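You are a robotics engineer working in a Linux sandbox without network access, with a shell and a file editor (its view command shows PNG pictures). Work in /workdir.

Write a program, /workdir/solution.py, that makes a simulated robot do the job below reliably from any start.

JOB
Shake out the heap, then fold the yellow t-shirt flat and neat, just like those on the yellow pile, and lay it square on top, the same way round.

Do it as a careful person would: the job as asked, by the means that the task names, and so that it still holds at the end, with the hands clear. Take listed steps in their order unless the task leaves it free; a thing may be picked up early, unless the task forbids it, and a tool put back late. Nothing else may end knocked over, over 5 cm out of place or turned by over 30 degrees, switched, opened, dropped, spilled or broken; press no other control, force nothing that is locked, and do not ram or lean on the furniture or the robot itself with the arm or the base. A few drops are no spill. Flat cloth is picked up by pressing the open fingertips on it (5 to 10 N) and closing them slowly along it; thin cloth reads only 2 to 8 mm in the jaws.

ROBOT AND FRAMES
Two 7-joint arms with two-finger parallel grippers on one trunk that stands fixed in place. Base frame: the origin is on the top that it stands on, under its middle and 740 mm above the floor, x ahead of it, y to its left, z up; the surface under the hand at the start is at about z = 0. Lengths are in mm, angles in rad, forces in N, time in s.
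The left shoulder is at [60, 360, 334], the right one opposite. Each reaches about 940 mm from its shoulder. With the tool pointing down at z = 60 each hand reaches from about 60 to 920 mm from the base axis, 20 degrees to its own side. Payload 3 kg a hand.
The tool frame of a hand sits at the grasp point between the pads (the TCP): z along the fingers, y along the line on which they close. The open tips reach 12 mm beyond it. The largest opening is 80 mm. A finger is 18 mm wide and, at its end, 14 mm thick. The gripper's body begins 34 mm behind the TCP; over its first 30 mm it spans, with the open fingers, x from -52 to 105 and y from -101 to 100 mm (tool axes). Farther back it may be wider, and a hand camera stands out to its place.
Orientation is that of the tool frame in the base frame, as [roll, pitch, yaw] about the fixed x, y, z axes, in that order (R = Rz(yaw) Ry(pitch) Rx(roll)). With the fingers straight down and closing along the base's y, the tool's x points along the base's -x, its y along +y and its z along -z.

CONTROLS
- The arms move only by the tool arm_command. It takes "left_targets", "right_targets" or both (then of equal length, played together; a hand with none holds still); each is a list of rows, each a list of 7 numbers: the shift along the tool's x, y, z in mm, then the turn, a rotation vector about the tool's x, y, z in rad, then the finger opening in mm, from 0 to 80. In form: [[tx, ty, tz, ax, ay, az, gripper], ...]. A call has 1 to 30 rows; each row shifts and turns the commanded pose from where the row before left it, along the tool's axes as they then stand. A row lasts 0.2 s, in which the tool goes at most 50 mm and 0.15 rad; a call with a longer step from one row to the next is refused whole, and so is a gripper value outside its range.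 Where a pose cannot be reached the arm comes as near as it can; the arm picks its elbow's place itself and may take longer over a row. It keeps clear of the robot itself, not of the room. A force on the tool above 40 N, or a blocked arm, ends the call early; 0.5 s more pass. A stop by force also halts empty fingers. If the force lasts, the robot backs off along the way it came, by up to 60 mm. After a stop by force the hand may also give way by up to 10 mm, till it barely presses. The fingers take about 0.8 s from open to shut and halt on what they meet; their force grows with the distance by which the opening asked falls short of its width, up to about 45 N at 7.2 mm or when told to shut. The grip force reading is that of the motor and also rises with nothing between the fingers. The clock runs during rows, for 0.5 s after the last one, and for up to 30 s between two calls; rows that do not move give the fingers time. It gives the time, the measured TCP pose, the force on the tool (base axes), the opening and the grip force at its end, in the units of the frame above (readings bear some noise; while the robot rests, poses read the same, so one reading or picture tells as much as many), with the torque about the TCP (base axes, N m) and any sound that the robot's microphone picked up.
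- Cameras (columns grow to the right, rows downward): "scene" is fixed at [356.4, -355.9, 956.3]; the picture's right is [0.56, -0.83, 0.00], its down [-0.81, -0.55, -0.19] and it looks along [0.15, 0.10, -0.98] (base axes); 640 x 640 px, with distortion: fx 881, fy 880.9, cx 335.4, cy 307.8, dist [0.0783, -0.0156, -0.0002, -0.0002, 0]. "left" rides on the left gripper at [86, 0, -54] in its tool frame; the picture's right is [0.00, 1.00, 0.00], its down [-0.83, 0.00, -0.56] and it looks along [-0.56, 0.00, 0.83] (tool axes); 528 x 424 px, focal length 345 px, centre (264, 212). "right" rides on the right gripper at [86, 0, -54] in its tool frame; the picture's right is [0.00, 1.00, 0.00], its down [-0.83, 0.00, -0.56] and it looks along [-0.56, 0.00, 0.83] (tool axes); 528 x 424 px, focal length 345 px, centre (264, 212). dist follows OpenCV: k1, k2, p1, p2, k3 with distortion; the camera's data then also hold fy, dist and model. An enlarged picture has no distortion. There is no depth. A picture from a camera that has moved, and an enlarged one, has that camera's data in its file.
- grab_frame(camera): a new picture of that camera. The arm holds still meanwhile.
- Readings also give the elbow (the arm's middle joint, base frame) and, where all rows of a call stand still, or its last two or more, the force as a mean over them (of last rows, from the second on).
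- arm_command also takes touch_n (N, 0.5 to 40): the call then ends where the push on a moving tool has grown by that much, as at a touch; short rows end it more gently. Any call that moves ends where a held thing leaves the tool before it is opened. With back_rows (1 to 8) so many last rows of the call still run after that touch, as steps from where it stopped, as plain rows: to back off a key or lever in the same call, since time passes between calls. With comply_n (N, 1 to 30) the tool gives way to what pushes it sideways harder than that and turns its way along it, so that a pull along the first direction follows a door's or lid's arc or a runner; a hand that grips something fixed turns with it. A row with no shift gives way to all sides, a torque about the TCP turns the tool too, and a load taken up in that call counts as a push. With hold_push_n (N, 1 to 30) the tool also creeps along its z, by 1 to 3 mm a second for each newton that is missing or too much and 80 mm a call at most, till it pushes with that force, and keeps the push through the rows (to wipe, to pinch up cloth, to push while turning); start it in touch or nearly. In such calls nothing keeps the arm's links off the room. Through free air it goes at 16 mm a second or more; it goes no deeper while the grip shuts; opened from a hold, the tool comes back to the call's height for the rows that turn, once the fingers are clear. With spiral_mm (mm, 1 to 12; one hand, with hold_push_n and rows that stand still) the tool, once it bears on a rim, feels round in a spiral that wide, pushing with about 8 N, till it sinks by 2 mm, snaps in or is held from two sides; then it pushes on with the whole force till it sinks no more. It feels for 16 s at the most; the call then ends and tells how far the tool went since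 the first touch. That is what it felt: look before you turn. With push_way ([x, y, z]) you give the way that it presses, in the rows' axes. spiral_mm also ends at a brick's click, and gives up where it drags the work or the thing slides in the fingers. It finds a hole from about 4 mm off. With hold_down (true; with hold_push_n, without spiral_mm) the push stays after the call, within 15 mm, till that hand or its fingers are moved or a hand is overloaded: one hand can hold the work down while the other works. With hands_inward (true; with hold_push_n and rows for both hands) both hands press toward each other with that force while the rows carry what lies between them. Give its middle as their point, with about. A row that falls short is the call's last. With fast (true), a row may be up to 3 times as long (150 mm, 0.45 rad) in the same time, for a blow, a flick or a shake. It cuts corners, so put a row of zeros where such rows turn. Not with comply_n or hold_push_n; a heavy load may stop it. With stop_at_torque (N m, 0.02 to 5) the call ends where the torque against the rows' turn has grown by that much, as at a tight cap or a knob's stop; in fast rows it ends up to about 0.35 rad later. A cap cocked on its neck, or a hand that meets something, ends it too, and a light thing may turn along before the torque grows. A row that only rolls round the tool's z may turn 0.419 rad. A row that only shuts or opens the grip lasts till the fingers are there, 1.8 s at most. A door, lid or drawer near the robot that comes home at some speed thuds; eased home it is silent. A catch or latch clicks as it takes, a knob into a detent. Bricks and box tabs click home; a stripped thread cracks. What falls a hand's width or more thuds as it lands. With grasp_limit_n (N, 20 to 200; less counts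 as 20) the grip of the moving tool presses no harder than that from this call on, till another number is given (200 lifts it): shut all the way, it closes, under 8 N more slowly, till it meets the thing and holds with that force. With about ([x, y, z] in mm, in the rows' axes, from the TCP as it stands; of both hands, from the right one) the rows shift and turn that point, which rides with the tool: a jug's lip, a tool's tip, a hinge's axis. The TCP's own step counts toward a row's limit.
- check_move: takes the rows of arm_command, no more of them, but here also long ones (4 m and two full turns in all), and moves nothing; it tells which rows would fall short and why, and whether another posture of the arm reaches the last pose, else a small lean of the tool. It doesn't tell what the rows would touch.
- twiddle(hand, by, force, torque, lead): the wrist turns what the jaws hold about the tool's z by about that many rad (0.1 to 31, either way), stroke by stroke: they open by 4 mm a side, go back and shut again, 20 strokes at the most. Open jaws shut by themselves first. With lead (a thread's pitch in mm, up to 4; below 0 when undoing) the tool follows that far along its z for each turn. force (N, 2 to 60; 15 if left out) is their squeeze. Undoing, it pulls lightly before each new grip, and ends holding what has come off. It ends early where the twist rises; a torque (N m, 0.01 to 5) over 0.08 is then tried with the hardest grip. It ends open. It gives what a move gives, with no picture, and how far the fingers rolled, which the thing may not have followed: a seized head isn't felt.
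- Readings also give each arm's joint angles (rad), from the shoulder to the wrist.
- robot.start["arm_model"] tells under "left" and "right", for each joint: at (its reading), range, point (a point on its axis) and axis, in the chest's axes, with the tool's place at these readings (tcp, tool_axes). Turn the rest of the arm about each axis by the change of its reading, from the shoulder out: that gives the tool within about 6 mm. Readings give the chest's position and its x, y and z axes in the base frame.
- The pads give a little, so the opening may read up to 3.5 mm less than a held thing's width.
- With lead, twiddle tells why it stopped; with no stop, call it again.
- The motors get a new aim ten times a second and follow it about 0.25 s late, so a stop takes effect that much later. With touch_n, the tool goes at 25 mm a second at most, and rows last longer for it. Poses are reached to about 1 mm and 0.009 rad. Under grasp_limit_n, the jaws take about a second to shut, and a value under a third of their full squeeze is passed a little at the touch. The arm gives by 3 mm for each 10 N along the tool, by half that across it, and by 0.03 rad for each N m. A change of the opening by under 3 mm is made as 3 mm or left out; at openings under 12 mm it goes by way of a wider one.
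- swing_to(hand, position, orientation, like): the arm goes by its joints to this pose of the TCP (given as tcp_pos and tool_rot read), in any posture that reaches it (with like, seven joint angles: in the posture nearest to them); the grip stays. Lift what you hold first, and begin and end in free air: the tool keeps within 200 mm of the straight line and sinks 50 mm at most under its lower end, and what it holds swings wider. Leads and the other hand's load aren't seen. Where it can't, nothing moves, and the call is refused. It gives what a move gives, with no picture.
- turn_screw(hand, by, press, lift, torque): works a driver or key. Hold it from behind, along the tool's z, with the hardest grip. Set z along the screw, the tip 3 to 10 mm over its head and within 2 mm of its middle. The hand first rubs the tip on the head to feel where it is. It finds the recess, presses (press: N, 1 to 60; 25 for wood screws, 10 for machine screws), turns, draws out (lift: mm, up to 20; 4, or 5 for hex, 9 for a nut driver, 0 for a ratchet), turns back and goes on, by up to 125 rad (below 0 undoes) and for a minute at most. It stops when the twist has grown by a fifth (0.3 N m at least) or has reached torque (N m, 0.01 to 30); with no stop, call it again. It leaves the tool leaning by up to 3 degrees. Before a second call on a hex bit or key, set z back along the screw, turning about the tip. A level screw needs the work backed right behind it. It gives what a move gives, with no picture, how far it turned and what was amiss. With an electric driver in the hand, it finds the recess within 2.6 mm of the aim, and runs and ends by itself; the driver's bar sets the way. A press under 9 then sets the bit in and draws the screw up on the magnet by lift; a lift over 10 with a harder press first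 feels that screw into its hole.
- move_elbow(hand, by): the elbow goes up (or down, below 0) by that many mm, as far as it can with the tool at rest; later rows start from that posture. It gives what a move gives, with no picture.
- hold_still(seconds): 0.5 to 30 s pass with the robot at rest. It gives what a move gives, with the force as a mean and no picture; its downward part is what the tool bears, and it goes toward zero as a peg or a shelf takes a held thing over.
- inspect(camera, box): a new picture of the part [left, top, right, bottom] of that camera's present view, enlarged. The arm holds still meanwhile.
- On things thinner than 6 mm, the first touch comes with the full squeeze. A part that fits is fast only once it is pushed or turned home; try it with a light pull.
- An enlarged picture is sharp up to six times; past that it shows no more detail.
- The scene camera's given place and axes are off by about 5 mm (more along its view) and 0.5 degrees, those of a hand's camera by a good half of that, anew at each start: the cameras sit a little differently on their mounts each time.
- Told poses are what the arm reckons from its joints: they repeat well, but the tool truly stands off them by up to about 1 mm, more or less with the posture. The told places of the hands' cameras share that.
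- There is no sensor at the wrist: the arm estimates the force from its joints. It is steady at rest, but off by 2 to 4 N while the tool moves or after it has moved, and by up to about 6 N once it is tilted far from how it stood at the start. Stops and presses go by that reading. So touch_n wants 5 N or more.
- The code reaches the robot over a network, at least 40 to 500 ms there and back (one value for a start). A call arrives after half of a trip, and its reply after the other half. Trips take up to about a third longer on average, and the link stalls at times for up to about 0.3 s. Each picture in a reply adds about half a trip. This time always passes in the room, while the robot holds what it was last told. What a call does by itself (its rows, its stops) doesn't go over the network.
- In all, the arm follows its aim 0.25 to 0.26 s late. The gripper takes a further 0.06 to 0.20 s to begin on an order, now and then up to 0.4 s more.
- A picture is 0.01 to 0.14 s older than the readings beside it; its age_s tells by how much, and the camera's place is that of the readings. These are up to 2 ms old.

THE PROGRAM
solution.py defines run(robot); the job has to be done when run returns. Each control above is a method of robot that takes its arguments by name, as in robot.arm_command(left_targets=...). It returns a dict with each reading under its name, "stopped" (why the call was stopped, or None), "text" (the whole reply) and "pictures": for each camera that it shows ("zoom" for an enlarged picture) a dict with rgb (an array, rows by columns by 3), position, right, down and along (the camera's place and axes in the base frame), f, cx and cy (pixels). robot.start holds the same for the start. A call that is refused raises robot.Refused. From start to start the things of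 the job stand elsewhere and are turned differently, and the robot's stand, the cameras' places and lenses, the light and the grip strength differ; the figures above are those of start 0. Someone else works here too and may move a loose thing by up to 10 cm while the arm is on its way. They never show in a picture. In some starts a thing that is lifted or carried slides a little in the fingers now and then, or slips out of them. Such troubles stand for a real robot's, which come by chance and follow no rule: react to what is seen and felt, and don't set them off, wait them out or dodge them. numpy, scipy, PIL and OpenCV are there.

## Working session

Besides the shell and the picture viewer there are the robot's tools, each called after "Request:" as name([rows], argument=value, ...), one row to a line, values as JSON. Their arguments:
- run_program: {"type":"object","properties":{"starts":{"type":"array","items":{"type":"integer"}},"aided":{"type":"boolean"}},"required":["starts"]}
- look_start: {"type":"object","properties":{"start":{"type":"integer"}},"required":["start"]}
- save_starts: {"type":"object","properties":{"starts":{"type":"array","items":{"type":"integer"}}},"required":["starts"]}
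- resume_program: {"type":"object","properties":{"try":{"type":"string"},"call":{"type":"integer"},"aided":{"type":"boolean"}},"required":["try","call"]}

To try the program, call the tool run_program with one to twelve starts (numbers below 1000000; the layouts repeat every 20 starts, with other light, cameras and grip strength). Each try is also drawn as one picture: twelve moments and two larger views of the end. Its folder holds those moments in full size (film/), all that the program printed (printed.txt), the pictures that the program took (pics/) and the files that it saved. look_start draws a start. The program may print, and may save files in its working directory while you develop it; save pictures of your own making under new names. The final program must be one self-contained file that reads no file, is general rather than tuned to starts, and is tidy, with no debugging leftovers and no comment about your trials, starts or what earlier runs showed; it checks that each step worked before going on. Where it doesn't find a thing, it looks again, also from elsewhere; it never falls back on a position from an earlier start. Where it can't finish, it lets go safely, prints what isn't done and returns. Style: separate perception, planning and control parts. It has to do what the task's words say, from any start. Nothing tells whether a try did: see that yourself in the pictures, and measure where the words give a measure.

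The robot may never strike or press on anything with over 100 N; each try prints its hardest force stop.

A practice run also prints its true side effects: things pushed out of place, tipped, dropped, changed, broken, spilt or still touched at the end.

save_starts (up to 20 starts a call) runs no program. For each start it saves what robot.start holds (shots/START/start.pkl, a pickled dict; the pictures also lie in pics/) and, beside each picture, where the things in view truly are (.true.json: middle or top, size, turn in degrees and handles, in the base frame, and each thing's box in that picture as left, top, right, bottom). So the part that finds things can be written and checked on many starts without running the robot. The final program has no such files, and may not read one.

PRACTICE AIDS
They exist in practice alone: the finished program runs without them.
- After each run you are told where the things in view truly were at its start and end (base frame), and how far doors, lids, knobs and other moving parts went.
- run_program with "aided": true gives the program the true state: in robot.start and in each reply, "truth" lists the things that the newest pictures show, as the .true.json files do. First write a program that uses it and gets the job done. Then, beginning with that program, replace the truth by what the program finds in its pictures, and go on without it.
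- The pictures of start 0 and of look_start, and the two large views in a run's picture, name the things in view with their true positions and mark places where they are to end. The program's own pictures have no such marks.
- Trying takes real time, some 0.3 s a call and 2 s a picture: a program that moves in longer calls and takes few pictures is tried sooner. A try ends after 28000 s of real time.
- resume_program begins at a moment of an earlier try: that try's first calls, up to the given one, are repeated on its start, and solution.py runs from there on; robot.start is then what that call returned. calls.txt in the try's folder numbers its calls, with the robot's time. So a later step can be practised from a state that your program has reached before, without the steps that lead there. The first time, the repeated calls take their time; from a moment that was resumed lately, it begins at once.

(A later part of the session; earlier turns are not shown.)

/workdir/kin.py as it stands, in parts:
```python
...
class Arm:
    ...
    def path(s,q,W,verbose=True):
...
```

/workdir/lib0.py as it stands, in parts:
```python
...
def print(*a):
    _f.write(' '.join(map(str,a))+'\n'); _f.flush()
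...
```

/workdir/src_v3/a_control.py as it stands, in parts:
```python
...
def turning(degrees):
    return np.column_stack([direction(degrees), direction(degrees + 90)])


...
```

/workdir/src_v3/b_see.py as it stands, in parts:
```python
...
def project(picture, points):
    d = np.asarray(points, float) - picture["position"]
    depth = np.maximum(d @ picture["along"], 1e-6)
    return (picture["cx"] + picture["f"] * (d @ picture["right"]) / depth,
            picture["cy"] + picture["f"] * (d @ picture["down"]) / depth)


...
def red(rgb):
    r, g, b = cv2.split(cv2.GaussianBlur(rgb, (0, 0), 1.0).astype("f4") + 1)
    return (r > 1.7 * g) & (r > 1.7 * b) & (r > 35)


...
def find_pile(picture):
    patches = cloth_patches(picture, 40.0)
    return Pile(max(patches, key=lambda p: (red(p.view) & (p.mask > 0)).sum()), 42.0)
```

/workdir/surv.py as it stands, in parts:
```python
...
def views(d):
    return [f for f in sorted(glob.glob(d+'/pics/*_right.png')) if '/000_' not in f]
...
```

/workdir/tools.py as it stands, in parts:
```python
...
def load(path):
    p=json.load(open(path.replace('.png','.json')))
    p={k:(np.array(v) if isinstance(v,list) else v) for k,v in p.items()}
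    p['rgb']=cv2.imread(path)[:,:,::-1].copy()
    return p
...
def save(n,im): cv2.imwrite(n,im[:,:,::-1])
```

```bash
cd /workdir && cat /tmp/t7.py; echo ------; cat t_mock.py; echo ------; cat mock.py; echo ------; cat seq.py ov.py t_see.py mont.py; ls runs runs/015* | head -40; ls x
```

```text
import sys; sys.path.insert(0,'/workdir')
import numpy as np,cv2,tools,seq,ov,re
G=ov.G; globals().update({k:v for k,v in G.items() if not k.startswith('__')})
from scipy.ndimage import map_coordinates
ARC=np.array([(-14,-10),(-30,-7),(-45,3),(-58,17),(-66,33)],float)
def neck_tip(s):
    r=s.local(s.patch.outline); r=r[(r[:,1]>-85)&(r[:,1]<-5)]
    return r[r[:,0].argmax()] if len(r) else np.array([427,-50.])
def cue(s):
    pts,nrm=polyline(ARC,2); tip=neck_tip(s)
    g=cv2.GaussianBlur(s.patch.view[...,:2].astype('f4').sum(2),(0,0),0.7)
    best=-1
    for rot in (-10,0,10):
      P=pts@turning(rot).T; N=nrm@turning(rot).T
      sh=np.array(list(product(range(-8,13),range(-12,9))),float)[:,None]
      def samp(o):
        xy=s.place(tip+sh+P+o*N)-MAP_ORIGIN
        return map_coordinates(g,[xy[...,1],xy[...,0]],order=1)
      c=samp(0); d=(np.minimum(samp(3.5),samp(-3.5))-c)/c
      best=max(best,np.clip(d,-.05,.12).mean(1).max())
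    return best
R={'True':[],'False':[]}
for k in (0,1,2,5,6,7,8,9,10,11):
  ups=re.findall(r'face up (\w+)',open(f'runs/015_start{k}/log.txt').read())
  for (n,f),up in zip([x for x in seq.looks(f'runs/015_start{k}') if x[0]=='line'],ups):
    p=tools.load(f); c=max([q for q in cloth_patches(p) if q.centre[1]>-480],key=lambda q:q.area)
    s=find_shirt(c,LAY,Pattern.FAR_PART)
    R[up].append((f'{k}:{f[-13:-10]}',round(cue(s),3),round(s.quality(Pattern.FAR_PART),2),neck_tip(s).round().tolist()))
for u in R: print(u); [print(' ',*x) for x in R[u]]
print('diag')
for k in range(12):
  out=[]
  for n,f in seq.looks(f'runs/015_start{k}'):
    if n!='diag': continue
    p=tools.load(f); cloth=max([q for q in cloth_patches(p) if q.centre[1]>-480],key=lambda q:q.area)
    tip, corner = (cloth.extreme(direction(a)) for a in (113, -67))
    angle = heading(tip - corner) - 50
    guess = Shirt(cloth, corner - turning(angle) @ (10, -145), angle)
    part = Pattern.FAR_PART & (Pattern.POINTS[:, 0] > 20)
    s = find_shirt(cloth, guess, part, 50, 20)
    top=part&(Pattern.POINTS[:,0]>385)
    out.append(f'{f[-13:-10]} q{s.quality(part):.2f} top{s.quality(top):.2f} a{s.angle:.0f} c{s.local(corner).round().astype(int).tolist()}')
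  print(k,' | '.join(out))
------
import numpy as np,cv2,mock,os,sys,time
os.system('sh build.sh'); os.chdir('/tmp')
G={}; exec(open('/workdir/solution.py').read(),G)
def patch(poly):
    m=np.zeros((940,820),'u1'); cv2.fillPoly(m,[(np.array(poly)-G['MAP_ORIGIN']).astype('i4')],1)
    c=cv2.findContours(m,cv2.RETR_EXTERNAL,cv2.CHAIN_APPROX_NONE)[0][0]; return G['Patch'](c,np.zeros((940,820,3),'u1'))
L=G['LAY']; C=G['Pattern'].CORNERS
side=L.place(np.minimum(C,[999,90])); strip=L.place(np.clip(C,[-9,-90],[999,90])); pack=L.place(np.clip(C,[190,-90],[999,90]))
D=G['Shirt'](None,(0,0),61); D.origin=np.array([357,-455])-D.place((0,-150))
diag=D.place([(0,-150),(233,-152),(220,-192),(309,-247),(405,-50),(392,0),(405,50),(309,247)])
print(diag.round())
for var,pc in enumerate(((250,-575),(102,-556),(102,-556),(250,-575))):
  G["FORCE"]=var
  seq=[[(214,-361),(305,-461),(426,-356),(342,-251)],[(572,-446),(380,-100),(270,-20),(200,-100)],diag,side,side,strip,pack,pack]
  it=iter(seq); G['cloth_patches']=lambda p,**k:[patch(next(it))]
  P=G['Pile'](patch(np.array(pc)+[(-109,-88),(109,-88),(109,88),(-109,88)]),42.); P.hides=lambda *a:None; G['find_pile']=lambda p:P
  G['note']=lambda *a:print(' '.join(G['_f'](x) for x in a)) if len(sys.argv)>1 or not a[0].startswith('  plan') else None
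  t=time.time(); M=mock.Mock(verbose=len(sys.argv)>1); G['_run'](M); print('time',M.t,time.time()-t)
------
"""Kinematics-only stand-in for the robot, to check paths offline."""
import numpy as np,kin,copy
from scipy.spatial.transform import Rotation as Rot
def segd(a,b,c,d):
    s=np.linspace(0,1,9)[:,None]; P=a+(b-a)*s; Q=c+(d-c)*s
    return np.linalg.norm(P[:,None]-Q[None],axis=2).min()
class Mock:
    class Refused(Exception): pass
    def __init__(s,pics=None,verbose=True):
        s.A={'left':kin.L,'right':kin.Rr}; s.q={h:a.q0.copy() for h,a in s.A.items()}; s.w={h:80. for h in s.A}; s.t=0
        s.cmd={h:s.A[h].fk(s.q[h])[:2] for h in s.A}; s.start=s.read(); s.pics=pics; s.verbose=verbose; s.bad=0
    def read(s):
        r={'t':s.t,'stopped':None,'text':''}
        for h in s.A:
            p,R,_,_=s.A[h].fk(s.q[h]); r[h+'_tcp_pos']=p.tolist(); r[h+'_tool_rot']=Rot.from_matrix(R).as_euler('xyz').tolist()
            r[h+'_gripper_width']=max(s.w[h],3.); r[h+'_ft_force']=[0,0,0]; r[h+'_joint angles']=s.q[h].tolist(); r[h+'_elbow']=s.A[h].fk(s.q[h])[2][3].tolist()
        return r
    def caps(s,h):
        p,R,P,_=s.A[h].fk(s.q[h]); z=R[:,2]
        return [(P[0]*[1,1,0],P[0],80),(P[0],P[3],75),(P[3],P[4],55),(P[4],p-207*z,48),(p-230*z,p-100*z,45),(p-66*z-70*R[:,1],p-66*z+70*R[:,1],34),(p-60*z,p-60*z+85*R[:,0],25)]
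    def arm_command(s,left_targets=None,right_targets=None,fast=False,**kw):
        T={h:t for h,t in(('left',left_targets),('right',right_targets)) if t}; n=len(next(iter(T.values()))); assert n<=30
        err={h:0 for h in T}; mar={h:(9,0) for h in T}; gap=(1e9,); own={h:1e9 for h in T}; jump=0
        for i in range(n):
            for h in T:
                r=T[h][i]; k=3 if fast else 1
                assert np.linalg.norm(r[:3])<=50*k and np.linalg.norm(r[3:6])<=.15*k and 0<=r[6]<=80,r
                p,R=s.cmd[h]; p=p+R@r[:3]; R=R@Rot.from_rotvec(r[3:6]).as_matrix(); s.cmd[h]=(p,R); s.w[h]=r[6]
                q0=s.q[h]; s.q[h],ep,er=s.A[h].ik(p,R,s.q[h],25); err[h]=max(err[h],ep,er*200); jump=max(jump,np.abs(s.q[h]-q0).max())
                m=np.minimum(s.q[h]-s.A[h].lim[:,0],s.A[h].lim[:,1]-s.q[h]); mar[h]=min(mar[h],(round(m.min(),2),int(m.argmin())+1))
                C=s.caps(h); own[h]=min(own[h],min(segd(a[0],a[1],b[0],b[1])-a[2]-b[2] for a in C[:2] for b in C[4:]))
            Cl,Cr=s.caps('left'),s.caps('right')
            gap=min(gap,min((round(segd(a[0],a[1],b[0],b[1])-a[2]-b[2]),i,ia,ib) for ia,a in enumerate(Cl) for ib,b in enumerate(Cr)))
        s.t+=n*.2+.5
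        flag=max(err.values())>3 or min(m[0] for m in mar.values())<0.05 or gap[0]<12 or min(own.values())<20
        s.bad+=flag
        if s.verbose or flag: print('BAD ' if flag else '    ','t=%.1f'%s.t,n,{h[0]:(s.cmd[h][0].round().astype(int).tolist(),'err %.0f'%err[h],'mar %.2f j%d'%mar[h],'own %.0f'%own[h],'q3 %.1f'%s.q[h][2]) for h in T},'gap',gap,'jump %.2f'%jump)
        return s.read()
    def grab_frame(s,camera): return {'pictures':{camera:None}}
    def swing_to(s,hand,position,orientation,like):
        R=Rot.from_euler('xyz',orientation).as_matrix(); q,ep,er=s.A[hand].ik(np.array(position),R,like,60)
        print('   SWING',hand,s.q[hand].round(2),'->',q.round(2)); s.q[hand]=q; s.cmd[hand]=(np.array(position),R); s.t+=2
        return s.read()
------
"""seq.py run names scale last starts...: plan views of the surveys with these names"""
import sys,re,surv,tools,numpy as np,cv2
def looks(d):
    out=[];n=-1;V=surv.views(d)
    for l in open(d+'/log.txt'):
        if re.match(r' #\d+ (TRUE|PIC) right',l): n+=1
        if l.startswith('look ') and n<len(V): out.append((l.split()[1],V[n]))
    return out
if __name__=='__main__':
    run,names,s=sys.argv[1],sys.argv[2].split(','),float(sys.argv[3]); last=int(sys.argv[4])
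    rows=[]
    for k in sys.argv[5:]:
        d=f'runs/{run}_start{k}'
        rows.append([surv.pv(f,s,box=(90,650,-500,110)) for name,f in looks(d) if name in names][-last:])
    surv.sheet(rows)
"""ov.py cols scale run:start:name:index ...: surveys drawn in the LAY frame"""
import sys,numpy as np,cv2,tools,seq
from t_see import lib
G=lib(); L=G['LAY']; P=G['Pattern']
def draw(f,s,fit=True,z=4,A=(-60,460),C=(-290,170)):
    p=tools.load(f); a,c=np.meshgrid(np.arange(A[1],A[0],-s),np.arange(C[0],C[1],s)); xy=L.place(np.dstack([a,c]))
    u,v,_=tools.project(p,np.dstack([xy,np.full(a.shape,z)])); im=cv2.remap(p['rgb'],u.astype('f4'),v.astype('f4'),cv2.INTER_LINEAR)
    im=np.clip(im*(220./np.percentile(im[...,0],97)),0,255).astype('u1')
    px=lambda q:np.column_stack([(A[1]-q[:,0])/s,(q[:,1]-C[0])/s]).round().astype('i4')
    if fit:
        cl=max([q for q in G['cloth_patches'](p) if q.centre[1]>-480],key=lambda q:q.area); sh=G['find_shirt'](cl,L,P.FAR_PART)
        cv2.polylines(im,[px(L.local(sh.place(P.CORNERS)))],True,(255,0,0),1)
    for y in (-92,92): cv2.polylines(im,[px(np.array([(0,y),(400,y)]))],False,(0,80,255),1)
    q=f.split('/'); cv2.putText(im,q[1].split('start')[-1]+':'+q[-1][:3],(3,im.shape[0]-6),0,0.5,(255,0,255),2)
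    return im
if __name__=='__main__':
    cols,s=int(sys.argv[1]),float(sys.argv[2]); ims=[]
    for a in sys.argv[3:]:
        run,k,name,i=a.split(':'); f=[f for n,f in seq.looks(f'runs/{run}_start{k}') if n==name][int(i)]
        ims.append(draw(f,s,name=='line'))
    while len(ims)%cols: ims.append(ims[0]*0)
    tools.save('view/a.png',np.vstack([np.hstack(ims[i:i+cols]) for i in range(0,len(ims),cols)]))
import os,sys,numpy as np,cv2,tools
def lib():
    os.system('sh /workdir/build.sh'); d=os.getcwd(); os.chdir('/tmp'); G={}; exec(open('/workdir/solution.py').read(),G); os.chdir(d); return G
if __name__=='__main__':
  G=lib(); ims=[]
  for f in ['runs/003_start1/pics/004_right.png','runs/003_start1/pics/006_right.png','runs/007_start0/pics/057_right.png','runs/006_start2/pics/024_left.png','runs/006_start1/pics/010_right.png','runs/007_start0/pics/041_right.png']:
    p=tools.load(f); v=G['plan_view'](p,4); m=G['yellow'](v)|G['red'](v); o=v.copy(); o[m]=o[m]//2+[0,0,120]
    for P in G['cloth_patches'](p): cv2.polylines(o,[(P.outline-G['MAP_ORIGIN']).astype('i4')],True,(255,0,0),2)
    ims.append(cv2.resize(o.transpose(1,0,2)[::-1,::-1],None,fx=.6,fy=.6))
  tools.save('view/a.png',np.vstack([np.hstack(ims[:3]),np.hstack(ims[3:])]))
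import sys,glob,cv2,numpy as np,os
def tile(files,cols,size,out,gain=1.25):
    ims=[]
    for f in files:
        im=cv2.imread(f); h,w=im.shape[:2]; k=min(size[0]/w,size[1]/h)
        im=cv2.resize(im,(int(w*k),int(h*k)),interpolation=cv2.INTER_AREA if k<1 else cv2.INTER_CUBIC)
        t=np.zeros((size[1],size[0],3),'u1'); t[:im.shape[0],:im.shape[1]]=np.clip(im*gain,0,255)
        p=f.split('/'); cv2.putText(t,(p[1].split('start')[-1] if len(p)>2 else '')+':'+p[-1][:-4],(3,15),0,0.5,(255,0,255),1 if size[0]<300 else 2)
        ims.append(t)
    while len(ims)%cols: ims.append(np.zeros_like(ims[0]))
    cv2.imwrite(out,np.vstack([np.hstack(ims[i:i+cols]) for i in range(0,len(ims),cols)]))
if __name__=='__main__':
    cols=int(sys.argv[1]); s=[int(x) for x in sys.argv[2].split('x')]; s=s*2 if len(s)==1 else s
    files=[f for f in sys.argv[3:] if '/000_' not in f]
    tile(files,cols,s,'view/a.png'); print(len(files))
runs:
002_start1
003_start1
004_start1
005_start1
005_start2
006_start0
006_start1
006_start2
006_start3
007_start0
008_start0
008_start1
008_start10
008_start11
008_start2
008_start3
008_start4
008_start5
008_start6
008_start7
008_start8
008_start9
009_start1
009_start10
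009_start12
009_start13
009_start14
009_start15
009_start16
009_start17
009_start18
009_start19
009_start5
009_start7
010_start13
011_start13
012_start13
013_start0
014_start0
carry1.py
carry2.py
carry3.py
elbow.py
probe.py
```

View /workdir/start0/pics/000_scene.png

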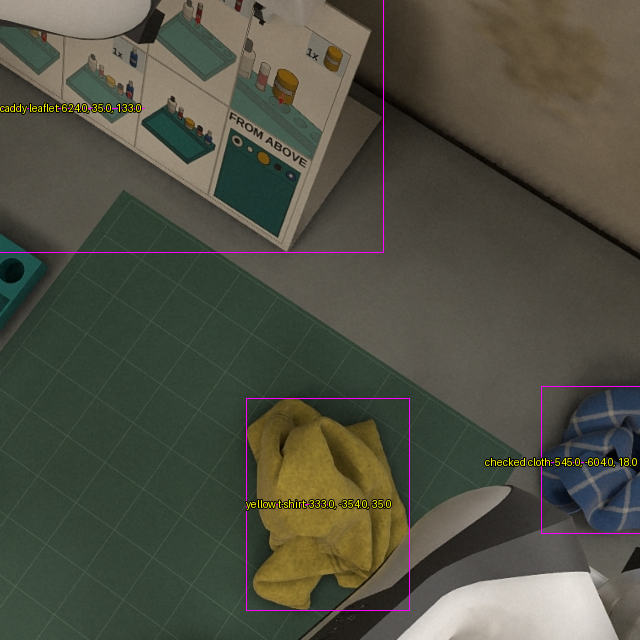

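```bash
cd /workdir && python3 ov.py 4 1.3 015:9:line:-2 015:9:line:-1 015:9:strip:-1 015:9:packet:-1 015:2:line:-2 015:2:line:-1 015:2:strip:-1 015:2:packet:-1 015:10:line:-2 015:10:line:-1 015:10:strip:-1 015:10:packet:-1 && grep -v "^ #\|plan" runs/015_start9/log.txt | cut -c1-220
```

```text
variant 3
pile [212 -570] -7.70 [179 217]
look heap area 30906 red 0
grips {right:[404 -296 14.30 33 0.00 0.00]} 6.72
look cone area 55720 red 0
length 435 [575 -441] [284 -117]
grips {right:[296 -133 14.30 125 0.00 0.00]} 29
look cone area 74060 red 1674
length 493 [558 -442] [145 -173]
grips {left:[165 -176 14.30 -7.56 0.00 0.00] right:[544 -427 15.17 -48 -6.00 0.00]} 41
SETBACK stopped in row 13 (left hand): the arm was blocked (arm near the other arm); the commanded pose is now the measured one
look heap area 74030 red 1682
grips {right:[544 -426 15.90 -45 -12.00 0.00]} 17.26
look cone area 53147 red 1109
length 463 [575 -441] [211 -155]
grips {left:[227 -167 14.30 -37 0.00 0.00] right:[555 -431 16.48 -25 -18.00 0.00]} 38
look diag area 87546 red 1320
diag fit [190 -433] 65 0.52 guess [220 -375] 62 third [533 -243]
grips {left:[431 -131 15.17 -107 6.00 0.00] right:[345 -421 17.24 73 36 0.00]} 35
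line {left:-56 right:124} 308
look line area 116867 red 0
fit [407 -403] 105 0.62 face up False
grips {left:[401 -24 14.30 -75 0.00 0.00] right:[492 -366 14.30 -75 0.00 0.00]} 0.00
line {left:-56 right:-56} 354
look line area 100910 red 0
fit [416 -375] 125 0.78 face up True
grips {left:[276 -16.23 14.30 -55 0.00 0.00] right:[491 -322 14.30 -55 0.00 0.00]} 0.00
line {left:-56 right:-56} 374
look line area 108258 red 0
fit [427 -368] 124 0.64 face up False
near edge [98 94 94 90 91]
grips {left:[442 -17.26 15.17 -41 -6.00 0.00] right:[530 -288 14.30 -56 0.00 0.00]} 24
look strip area 68977 red 0
strip [[-90 81] [-85 82] [-81 83] [-81 82] [-81 82]] -11.17 423
grips {left:[483 -313 16.48 -116 -18.00 0.00] right:[374 -396 15.17 34 6.00 0.00]} 69
look packet area 37284 red 0
packet 237 184
grips {right:[290 -160 15.90 214 -12.00 0.00]} 6.00
carry -90 60 end [109 -556] -98
```

View /workdir/view/a.png

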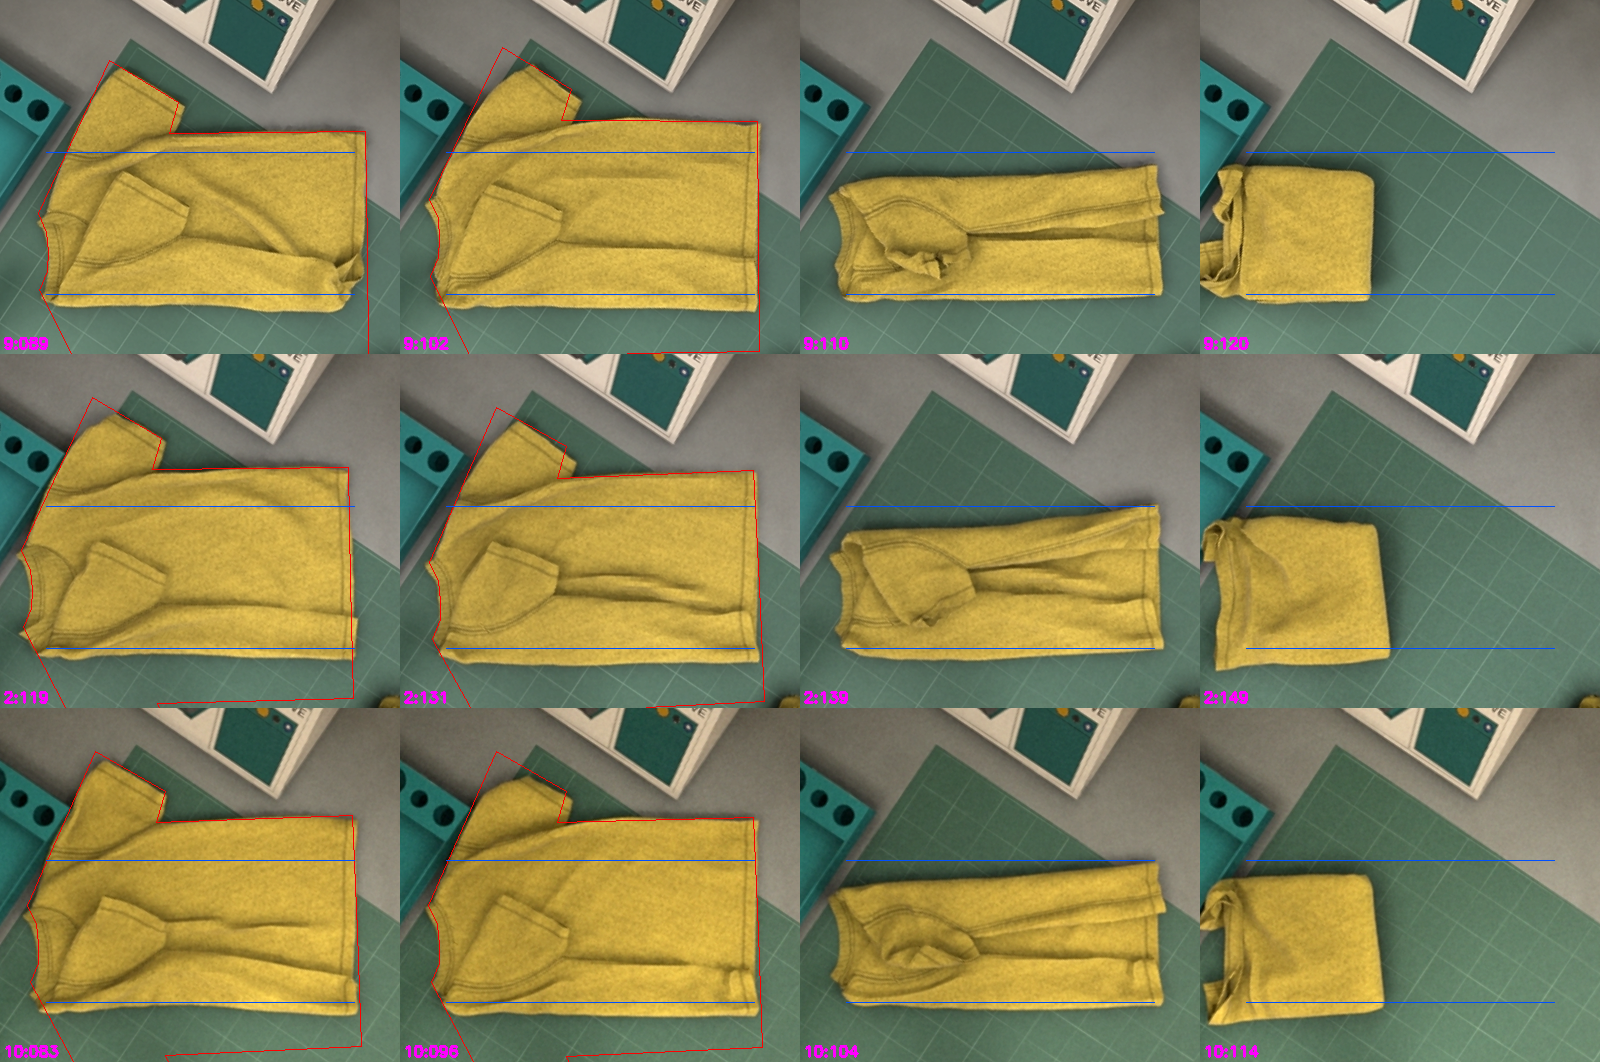

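```bash
cd /workdir && f=""; for k in 9 2 10; do f="$f $(ls runs/015_start$k/pics/*.png | tail -4 | tr '\n' ' ')"; done; python3 mont.py 4 400x400 $f; tail -22 runs/015_start9/log.txt | cut -c1-260
```

```text
12
look packet area 37284 red 0
packet 237 184
grips {right:[290 -160 15.90 214 -12.00 0.00]} 6.00
  plan 20 strain [0.14 0.00 0.00 0.00] at 18 lean [2.68]
 #93 t=271.7/1759  r[291 -161 28] w60.0 F[-1, 0, 0] q3=-0.5 e[133 -221 620] 
 #94 t=273.6/1778 PUSH r[289 -161 22] w60.0 F[1, 0, 6] q3=-0.4 e[137 -214 616] 
 #95 t=276.3/1813 PUSH r[289 -161 22] w9.4 F[0, 0, 8] q3=-0.4 e[138 -215 616] 
carry -90 60 end [109 -556] -98
  plan 61 strain [0.05 0.00 0.00 0.00] at 1 lean [2.26]
 #96 t=283.4/1900  r[366 -159 324] w8.4 F[0, 1, -2] q3=-0.1 e[-23 -444 639] 
 #97 t=290.2/1977  r[334 -587 310] w7.7 F[0, 1, 0] q3=-0.3 e[-54 -335 639] 
 #98 t=291.3/1989  r[334 -587 306] w7.7 F[0, 0, 0] q3=-0.3 e[-52 -336 640] 
 #99 TRUE scene [[331 -547 75] [305 -603 97] [372 -551 197] [330 -611 273]] [357 -581 128] 0.09 323 box [[280 -629 104] [353 -660 257] [391 -543 287] [297 -524 106]]
  plan 18 strain [0.17 0.00 0.00 0.00] at 14 lean [43]
 #100 t=296.4/2057  r[110 -557 68] w7.9 F[4, 2, 7] q3=-1.1 e[145 -471 629] 
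 #101 TRUE scene [[298 -484 44] [282 -574 43] [207 -496 78] [130 -557 46]] [274 -527 64] 0.19 130 box [[128 -489 92] [106 -616 44] [267 -592 45] [292 -463 41]]
  plan 4 strain [0.26 0.00 0.00 0.00] at 1 lean [2.36]
 #102 t=299.6/2103  r[84 -553 177] w25.9 F[1, 1, -2] q3=-1.0 e[-75 -337 630] 
  plan 11 strain [0.43 0.00 0.00 0.00] at 2 lean [16.57]
 #103 t=302.7/2109  r[250 -550 381] w79.9 F[-1, -1, 0] q3=-0.3 e[-63 -370 636] 
 #104 TRUE right [[298 -470 31] [283 -573 43] [198 -470 63] [130 -559 51]] [264 -509 59] 0.22 85 box [[85 -459 56] [91 -614 58] [269 -592 44] [296 -461 25]]
 #105 TRUE scene [[298 -470 31] [283 -573 43] [198 -470 63] [130 -559 51]] [264 -509 59] 0.22 85 box [[85 -459 56] [91 -614 58] [269 -592 44] [296 -461 25]]
```

View /workdir/view/a.png

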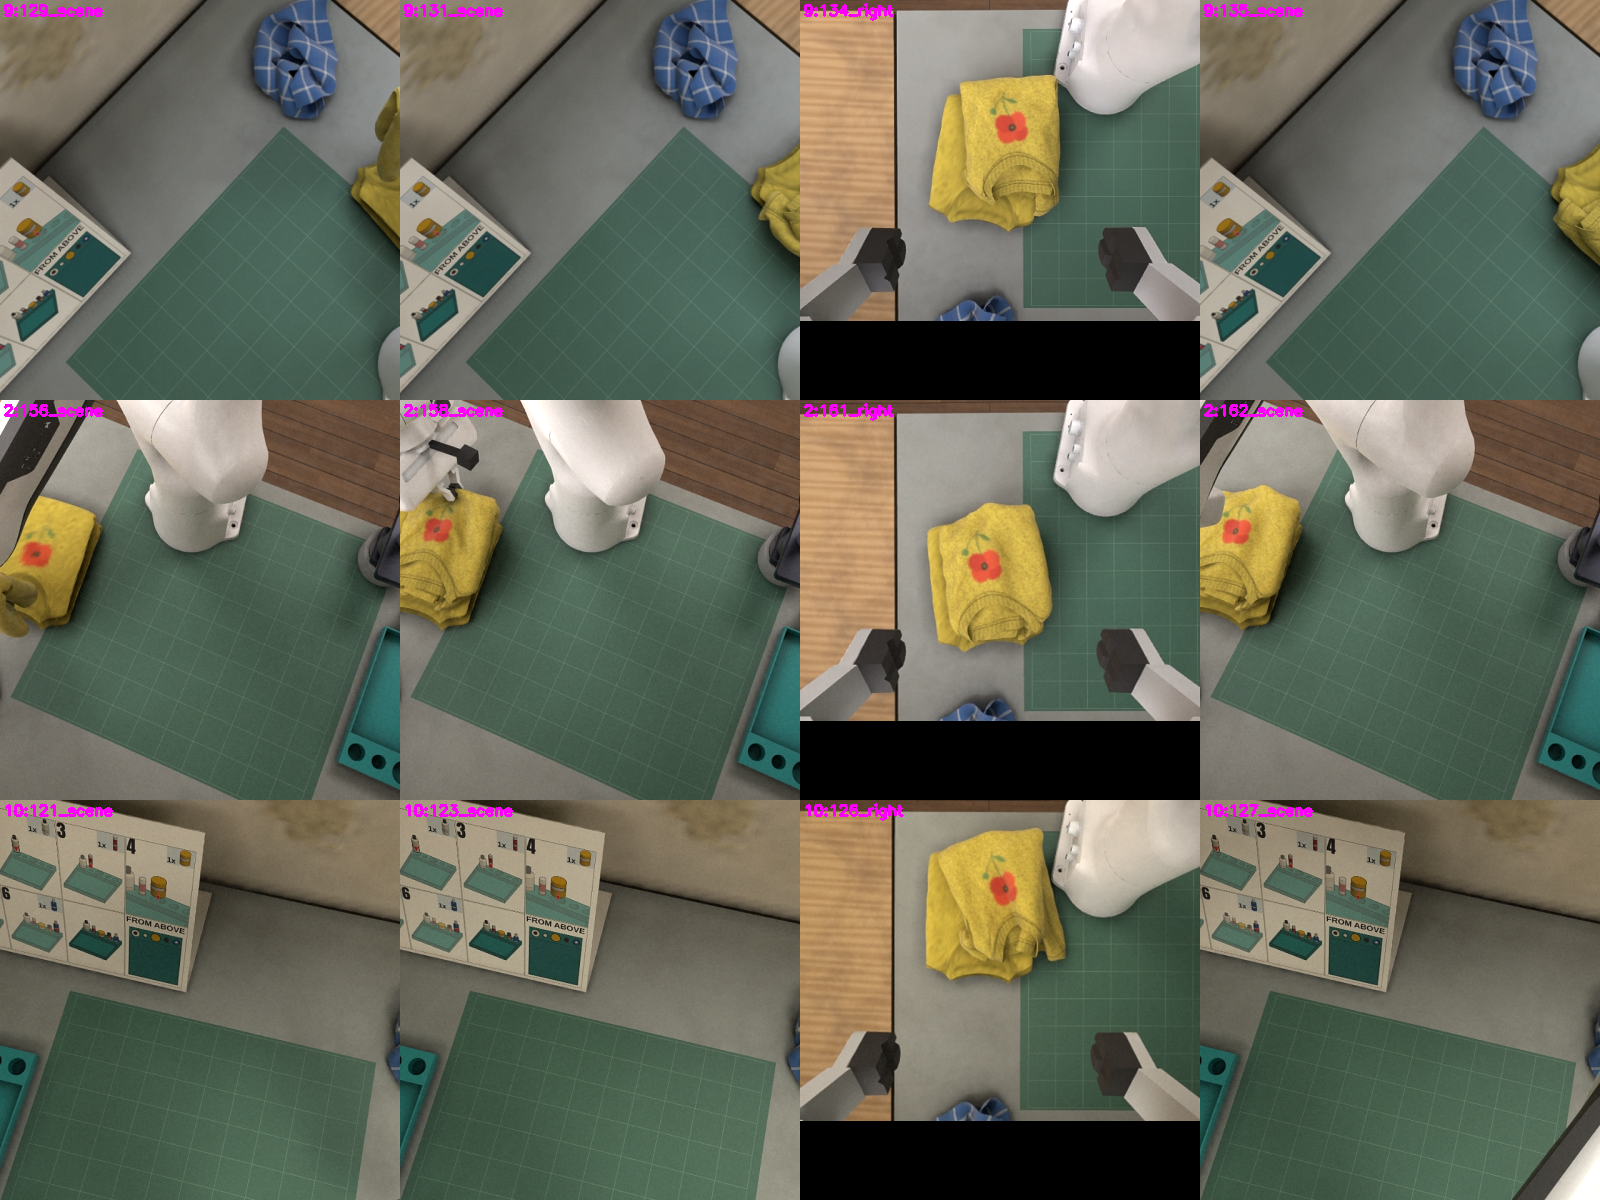

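```bash
cd /workdir && python3 seq.py 015 diag 0.36 7 0 1 2 3 4 5 6 7 8 9 10 11; python3 /tmp/t7.py | sed -n '/^diag/,$p'
```

```text
diag
0 054 q0.48 top0.10 a57 c[43, -161] | 077 q0.35 top0.44 a71 c[-34, -85] | 105 q0.90 top0.81 a70 c[2, -147]
1 042 q0.81 top0.84 a77 c[9, -118]
2 030 q0.20 top0.00 a75 c[-72, -163] | 054 q0.62 top0.87 a75 c[-14, -141] | 094 q0.63 top0.90 a74 c[-1, -139]
3 039 q0.45 top0.79 a70 c[44, -145]
4 062 q0.37 top0.43 a48 c[37, -205] | 091 q0.52 top0.43 a45 c[81, -177]
5 049 q0.31 top0.37 a66 c[37, -150] | 072 q0.74 top0.86 a62 c[8, -126]
6 029 q0.32 top0.30 a43 c[87, -156] | 073 q0.27 top0.70 a66 c[71, -152] | 095 q0.34 top0.42 a62 c[16, -107] | 115 q0.85 top0.72 a60 c[26, -166]
7 040 q0.51 top0.83 a57 c[71, -151] | 133 q0.79 top0.83 a57 c[56, -155]
8 031 q0.34 top0.46 a69 c[-24, -84] | 053 q0.76 top0.69 a76 c[-1, -170] | 092 q0.43 top0.41 a70 c[56, -150] | 132 q0.35 top0.47 a70 c[18, -144] | 151 q0.75 top0.82 a60 c[-1, -143]
9 059 q0.51 top0.51 a65 c[79, -153]
10 031 q0.37 top0.32 a47 c[22, -167] | 054 q0.51 top0.78 a73 c[27, -148]
11 029 q0.35 top0.44 a70 c[-44, -79] | 073 q0.59 top0.80 a69 c[34, -153]
```

View /workdir/view/a.png

```bash
cd /workdir && python3 seq.py 015 diag 4.2 5 0 2 4 5 6 7 8 11
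```

```text
(no output)
```

View /workdir/view/a.png

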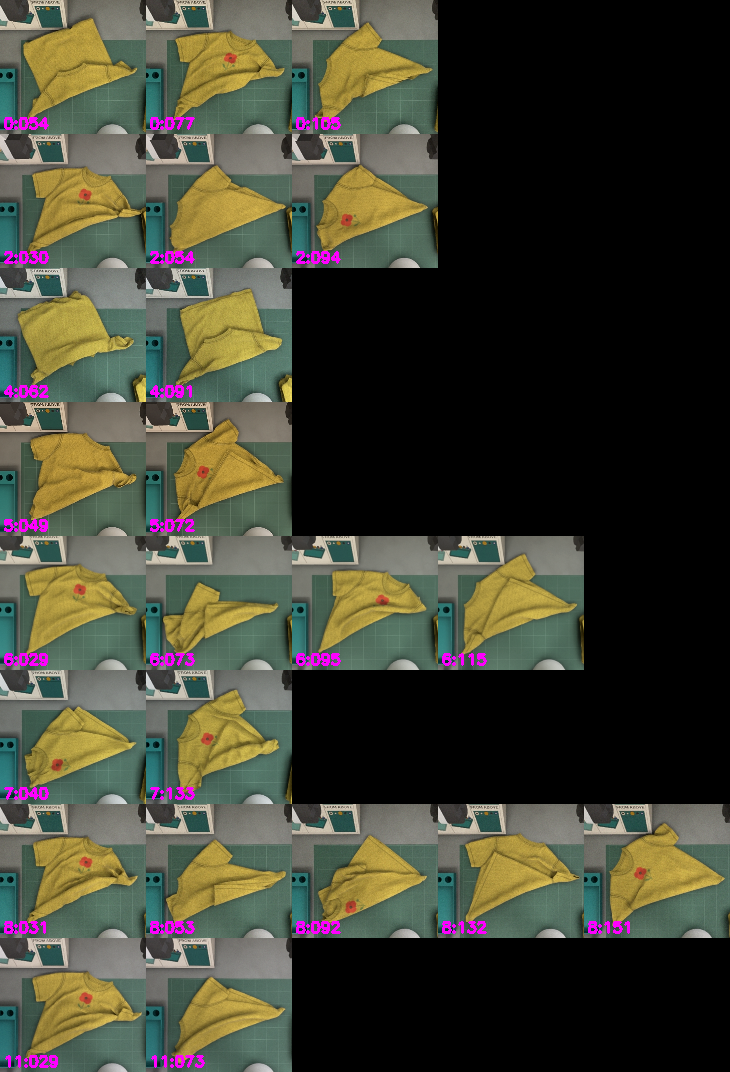

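```bash
cd /workdir && cat > /tmp/p1.py <<'E'
import sys; sys.path.insert(0,'/workdir')
import numpy as np,cv2,tools,glob,json,ov,surv
G=ov.G; globals().update({k:v for k,v in G.items() if not k.startswith('__')})
ims=[]
for k in (0,1,2,4,9,10):
    f=surv.views(f'runs/015_start{k}')[0]; p=tools.load(f)
    T=json.load(open(f.replace('.png','.true.json'))) if glob.glob(f.replace('.png','.true.json')) else None
    P=find_pile(p); print(k,P.centre.round(),round(P.heading,1),P.size.round())
    a,c=np.meshgrid(np.arange(-135,135,.55),np.arange(-115,115,.55)); xy=np.dstack([a,c])@turning(P.heading).T+P.centre
    u,v,_=tools.project(p,np.dstack([xy,np.full(a.shape,40)])); im=cv2.remap(p['rgb'],u.astype('f4'),v.astype('f4'),cv2.INTER_CUBIC)
    im=np.clip(im*(220./np.percentile(im[...,0],97)),0,255).astype('u1')
    r=red(im); print('  red',r.sum()*.3,a[r].mean().round(1),c[r].mean().round(1))
    ims.append(im)
tools.save('view/a.png',np.vstack([np.hstack(ims[:3]),np.hstack(ims[3:])]))
E
python3 /tmp/p1.py; ls runs/015_start9; python3 -c "
import json,glob
for k in (0,1,2,4,9,10):
  T=json.load(open(glob.glob(f'shots/{k}/pics/*right.true.json')[0])); T=T['things'] if isinstance(T,dict) else T
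  for t in T:
    if 'pile' in t['name'] or 'folded' in t['name']: print(k,t)
" | cut -c1-300; grep -h "SETBACK" -B4 runs/015_start6/log.txt | cut -c1-250
```

```text
0 [ 190. -583.] -6.5 [183. 222.]
  red 1767.3 -3.3 3.9
1 [ 237. -606.] 3.6 [181. 217.]
  red 1620.3 -1.5 3.7
2 [ 247. -576.] 6.5 [180. 215.]
  red 1749.0 -1.5 3.4
4 [ 107. -550.] 11.3 [181. 225.]
  red 1635.8999999999999 -6.6 4.5
9 [ 212. -570.] -7.7 [179. 217.]
  red 1753.2 -2.2 4.5
10 [ 137. -583.] -0.7 [180. 221.]
  red 1734.0 -5.6 4.1
calls.txt
film
film.png
log.txt
pics
printed.txt
solution.py
1 {'name': 'folded yellow t-shirt', 'centre': [241.0, -606.0, 31.0], 'size': [189.0, 229.0, 21.0], 'yaw': -86.0, 'tilt': 0, 'foot_top_z': [21.0, 42.0]}
1 {'name': 'folded yellow t-shirt', 'centre': [254.0, -600.0, 10.0], 'size': [189.0, 229.0, 21.0], 'yaw': -89.0, 'tilt': 0, 'foot_top_z': [-2.0, 22.0]}
2 {'name': 'folded yellow t-shirt', 'centre': [252.0, -580.0, 31.0], 'size': [189.0, 229.0, 21.0], 'yaw': -83.0, 'tilt': 0, 'foot_top_z': [21.0, 42.0], 'box': [0, 0, 208, 134]}
2 {'name': 'folded yellow t-shirt', 'centre': [264.0, -570.0, 10.0], 'size': [189.0, 229.0, 21.0], 'yaw': -86.0, 'tilt': 0, 'foot_top_z': [-2.0, 22.0], 'box': [103, 0, 214, 130]}
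9 {'name': 'folded yellow t-shirt', 'centre': [219.0, -573.0, 31.0], 'size': [189.0, 229.0, 21.0], 'yaw': -98.0, 'tilt': 0, 'foot_top_z': [21.0, 42.0], 'box': [249, 0, 304, 17]}
9 {'name': 'folded yellow t-shirt', 'centre': [229.0, -576.0, 10.0], 'size': [189.0, 229.0, 21.0], 'yaw': -101.0, 'tilt': 0, 'foot_top_z': [-2.0, 22.0], 'box': [231, 0, 326, 25]}
 #33 t=90.3/637 PUSH l[314 -14.00 13.70] w3.7 F[-1, 1, 6] q3=0.1 e[190 192 582] r[559 -429 14.90] w3.9 F[-3, 0, 5] q3=-0.4 e[302 -362 553] 
  plan 15 strain [0.00 0.00 0.00 0.00 0.00 0.00 0.00] at 0 lean [0.00 0.00]
 #34 t=93.9/673  l[307 49 446] w3.7 F[-2, 0, -1] q3=0.1 e[0.10 419 650] r[492 -393 448] w3.9 F[-1, 0, 2] q3=0.2 e[15.00 -332 656] 
  plan 16 strain [0.00 0.00 0.02 0.31 0.00 1.72 0.00] at 15 lean [0.83 5.95]
SETBACK no room for the arms
--
 #120 t=333.6/2151 PUSH l[549 -261 18.00] w40.0 F[-2, 0, 6] q3=0.5 e[282 122 362] r[400 -401 16.80] w40.0 F[0, 1, 3] q3=-0.0 e[237 -368 608] 
 #121 t=336.5/2168 PUSH l[550 -261 17.70] w6.0 F[0, 1, 5] q3=0.5 e[283 123 361] r[400 -401 15.80] w3.0 F[-1, 0, 5] q3=-0.0 e[238 -367 608] 
  plan 19 strain [0.00 0.00 0.84 0.44 0.00 1.11 0.30] at 17 lean [21 32]
 #122 t=341.2/2200  l[255 30 55] w5.8 F[-1, -2, 0] q3=0.9 e[235 292 601] r[119 -123 56] w3.0 F[-2, -2, 4] q3=2.0 e[-18.90 -246 630]  right hand out of reach, approached as far as the arm can: row 17 (row 17: the arm would meet the robot's body; short
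SETBACK the left hand fell short
```

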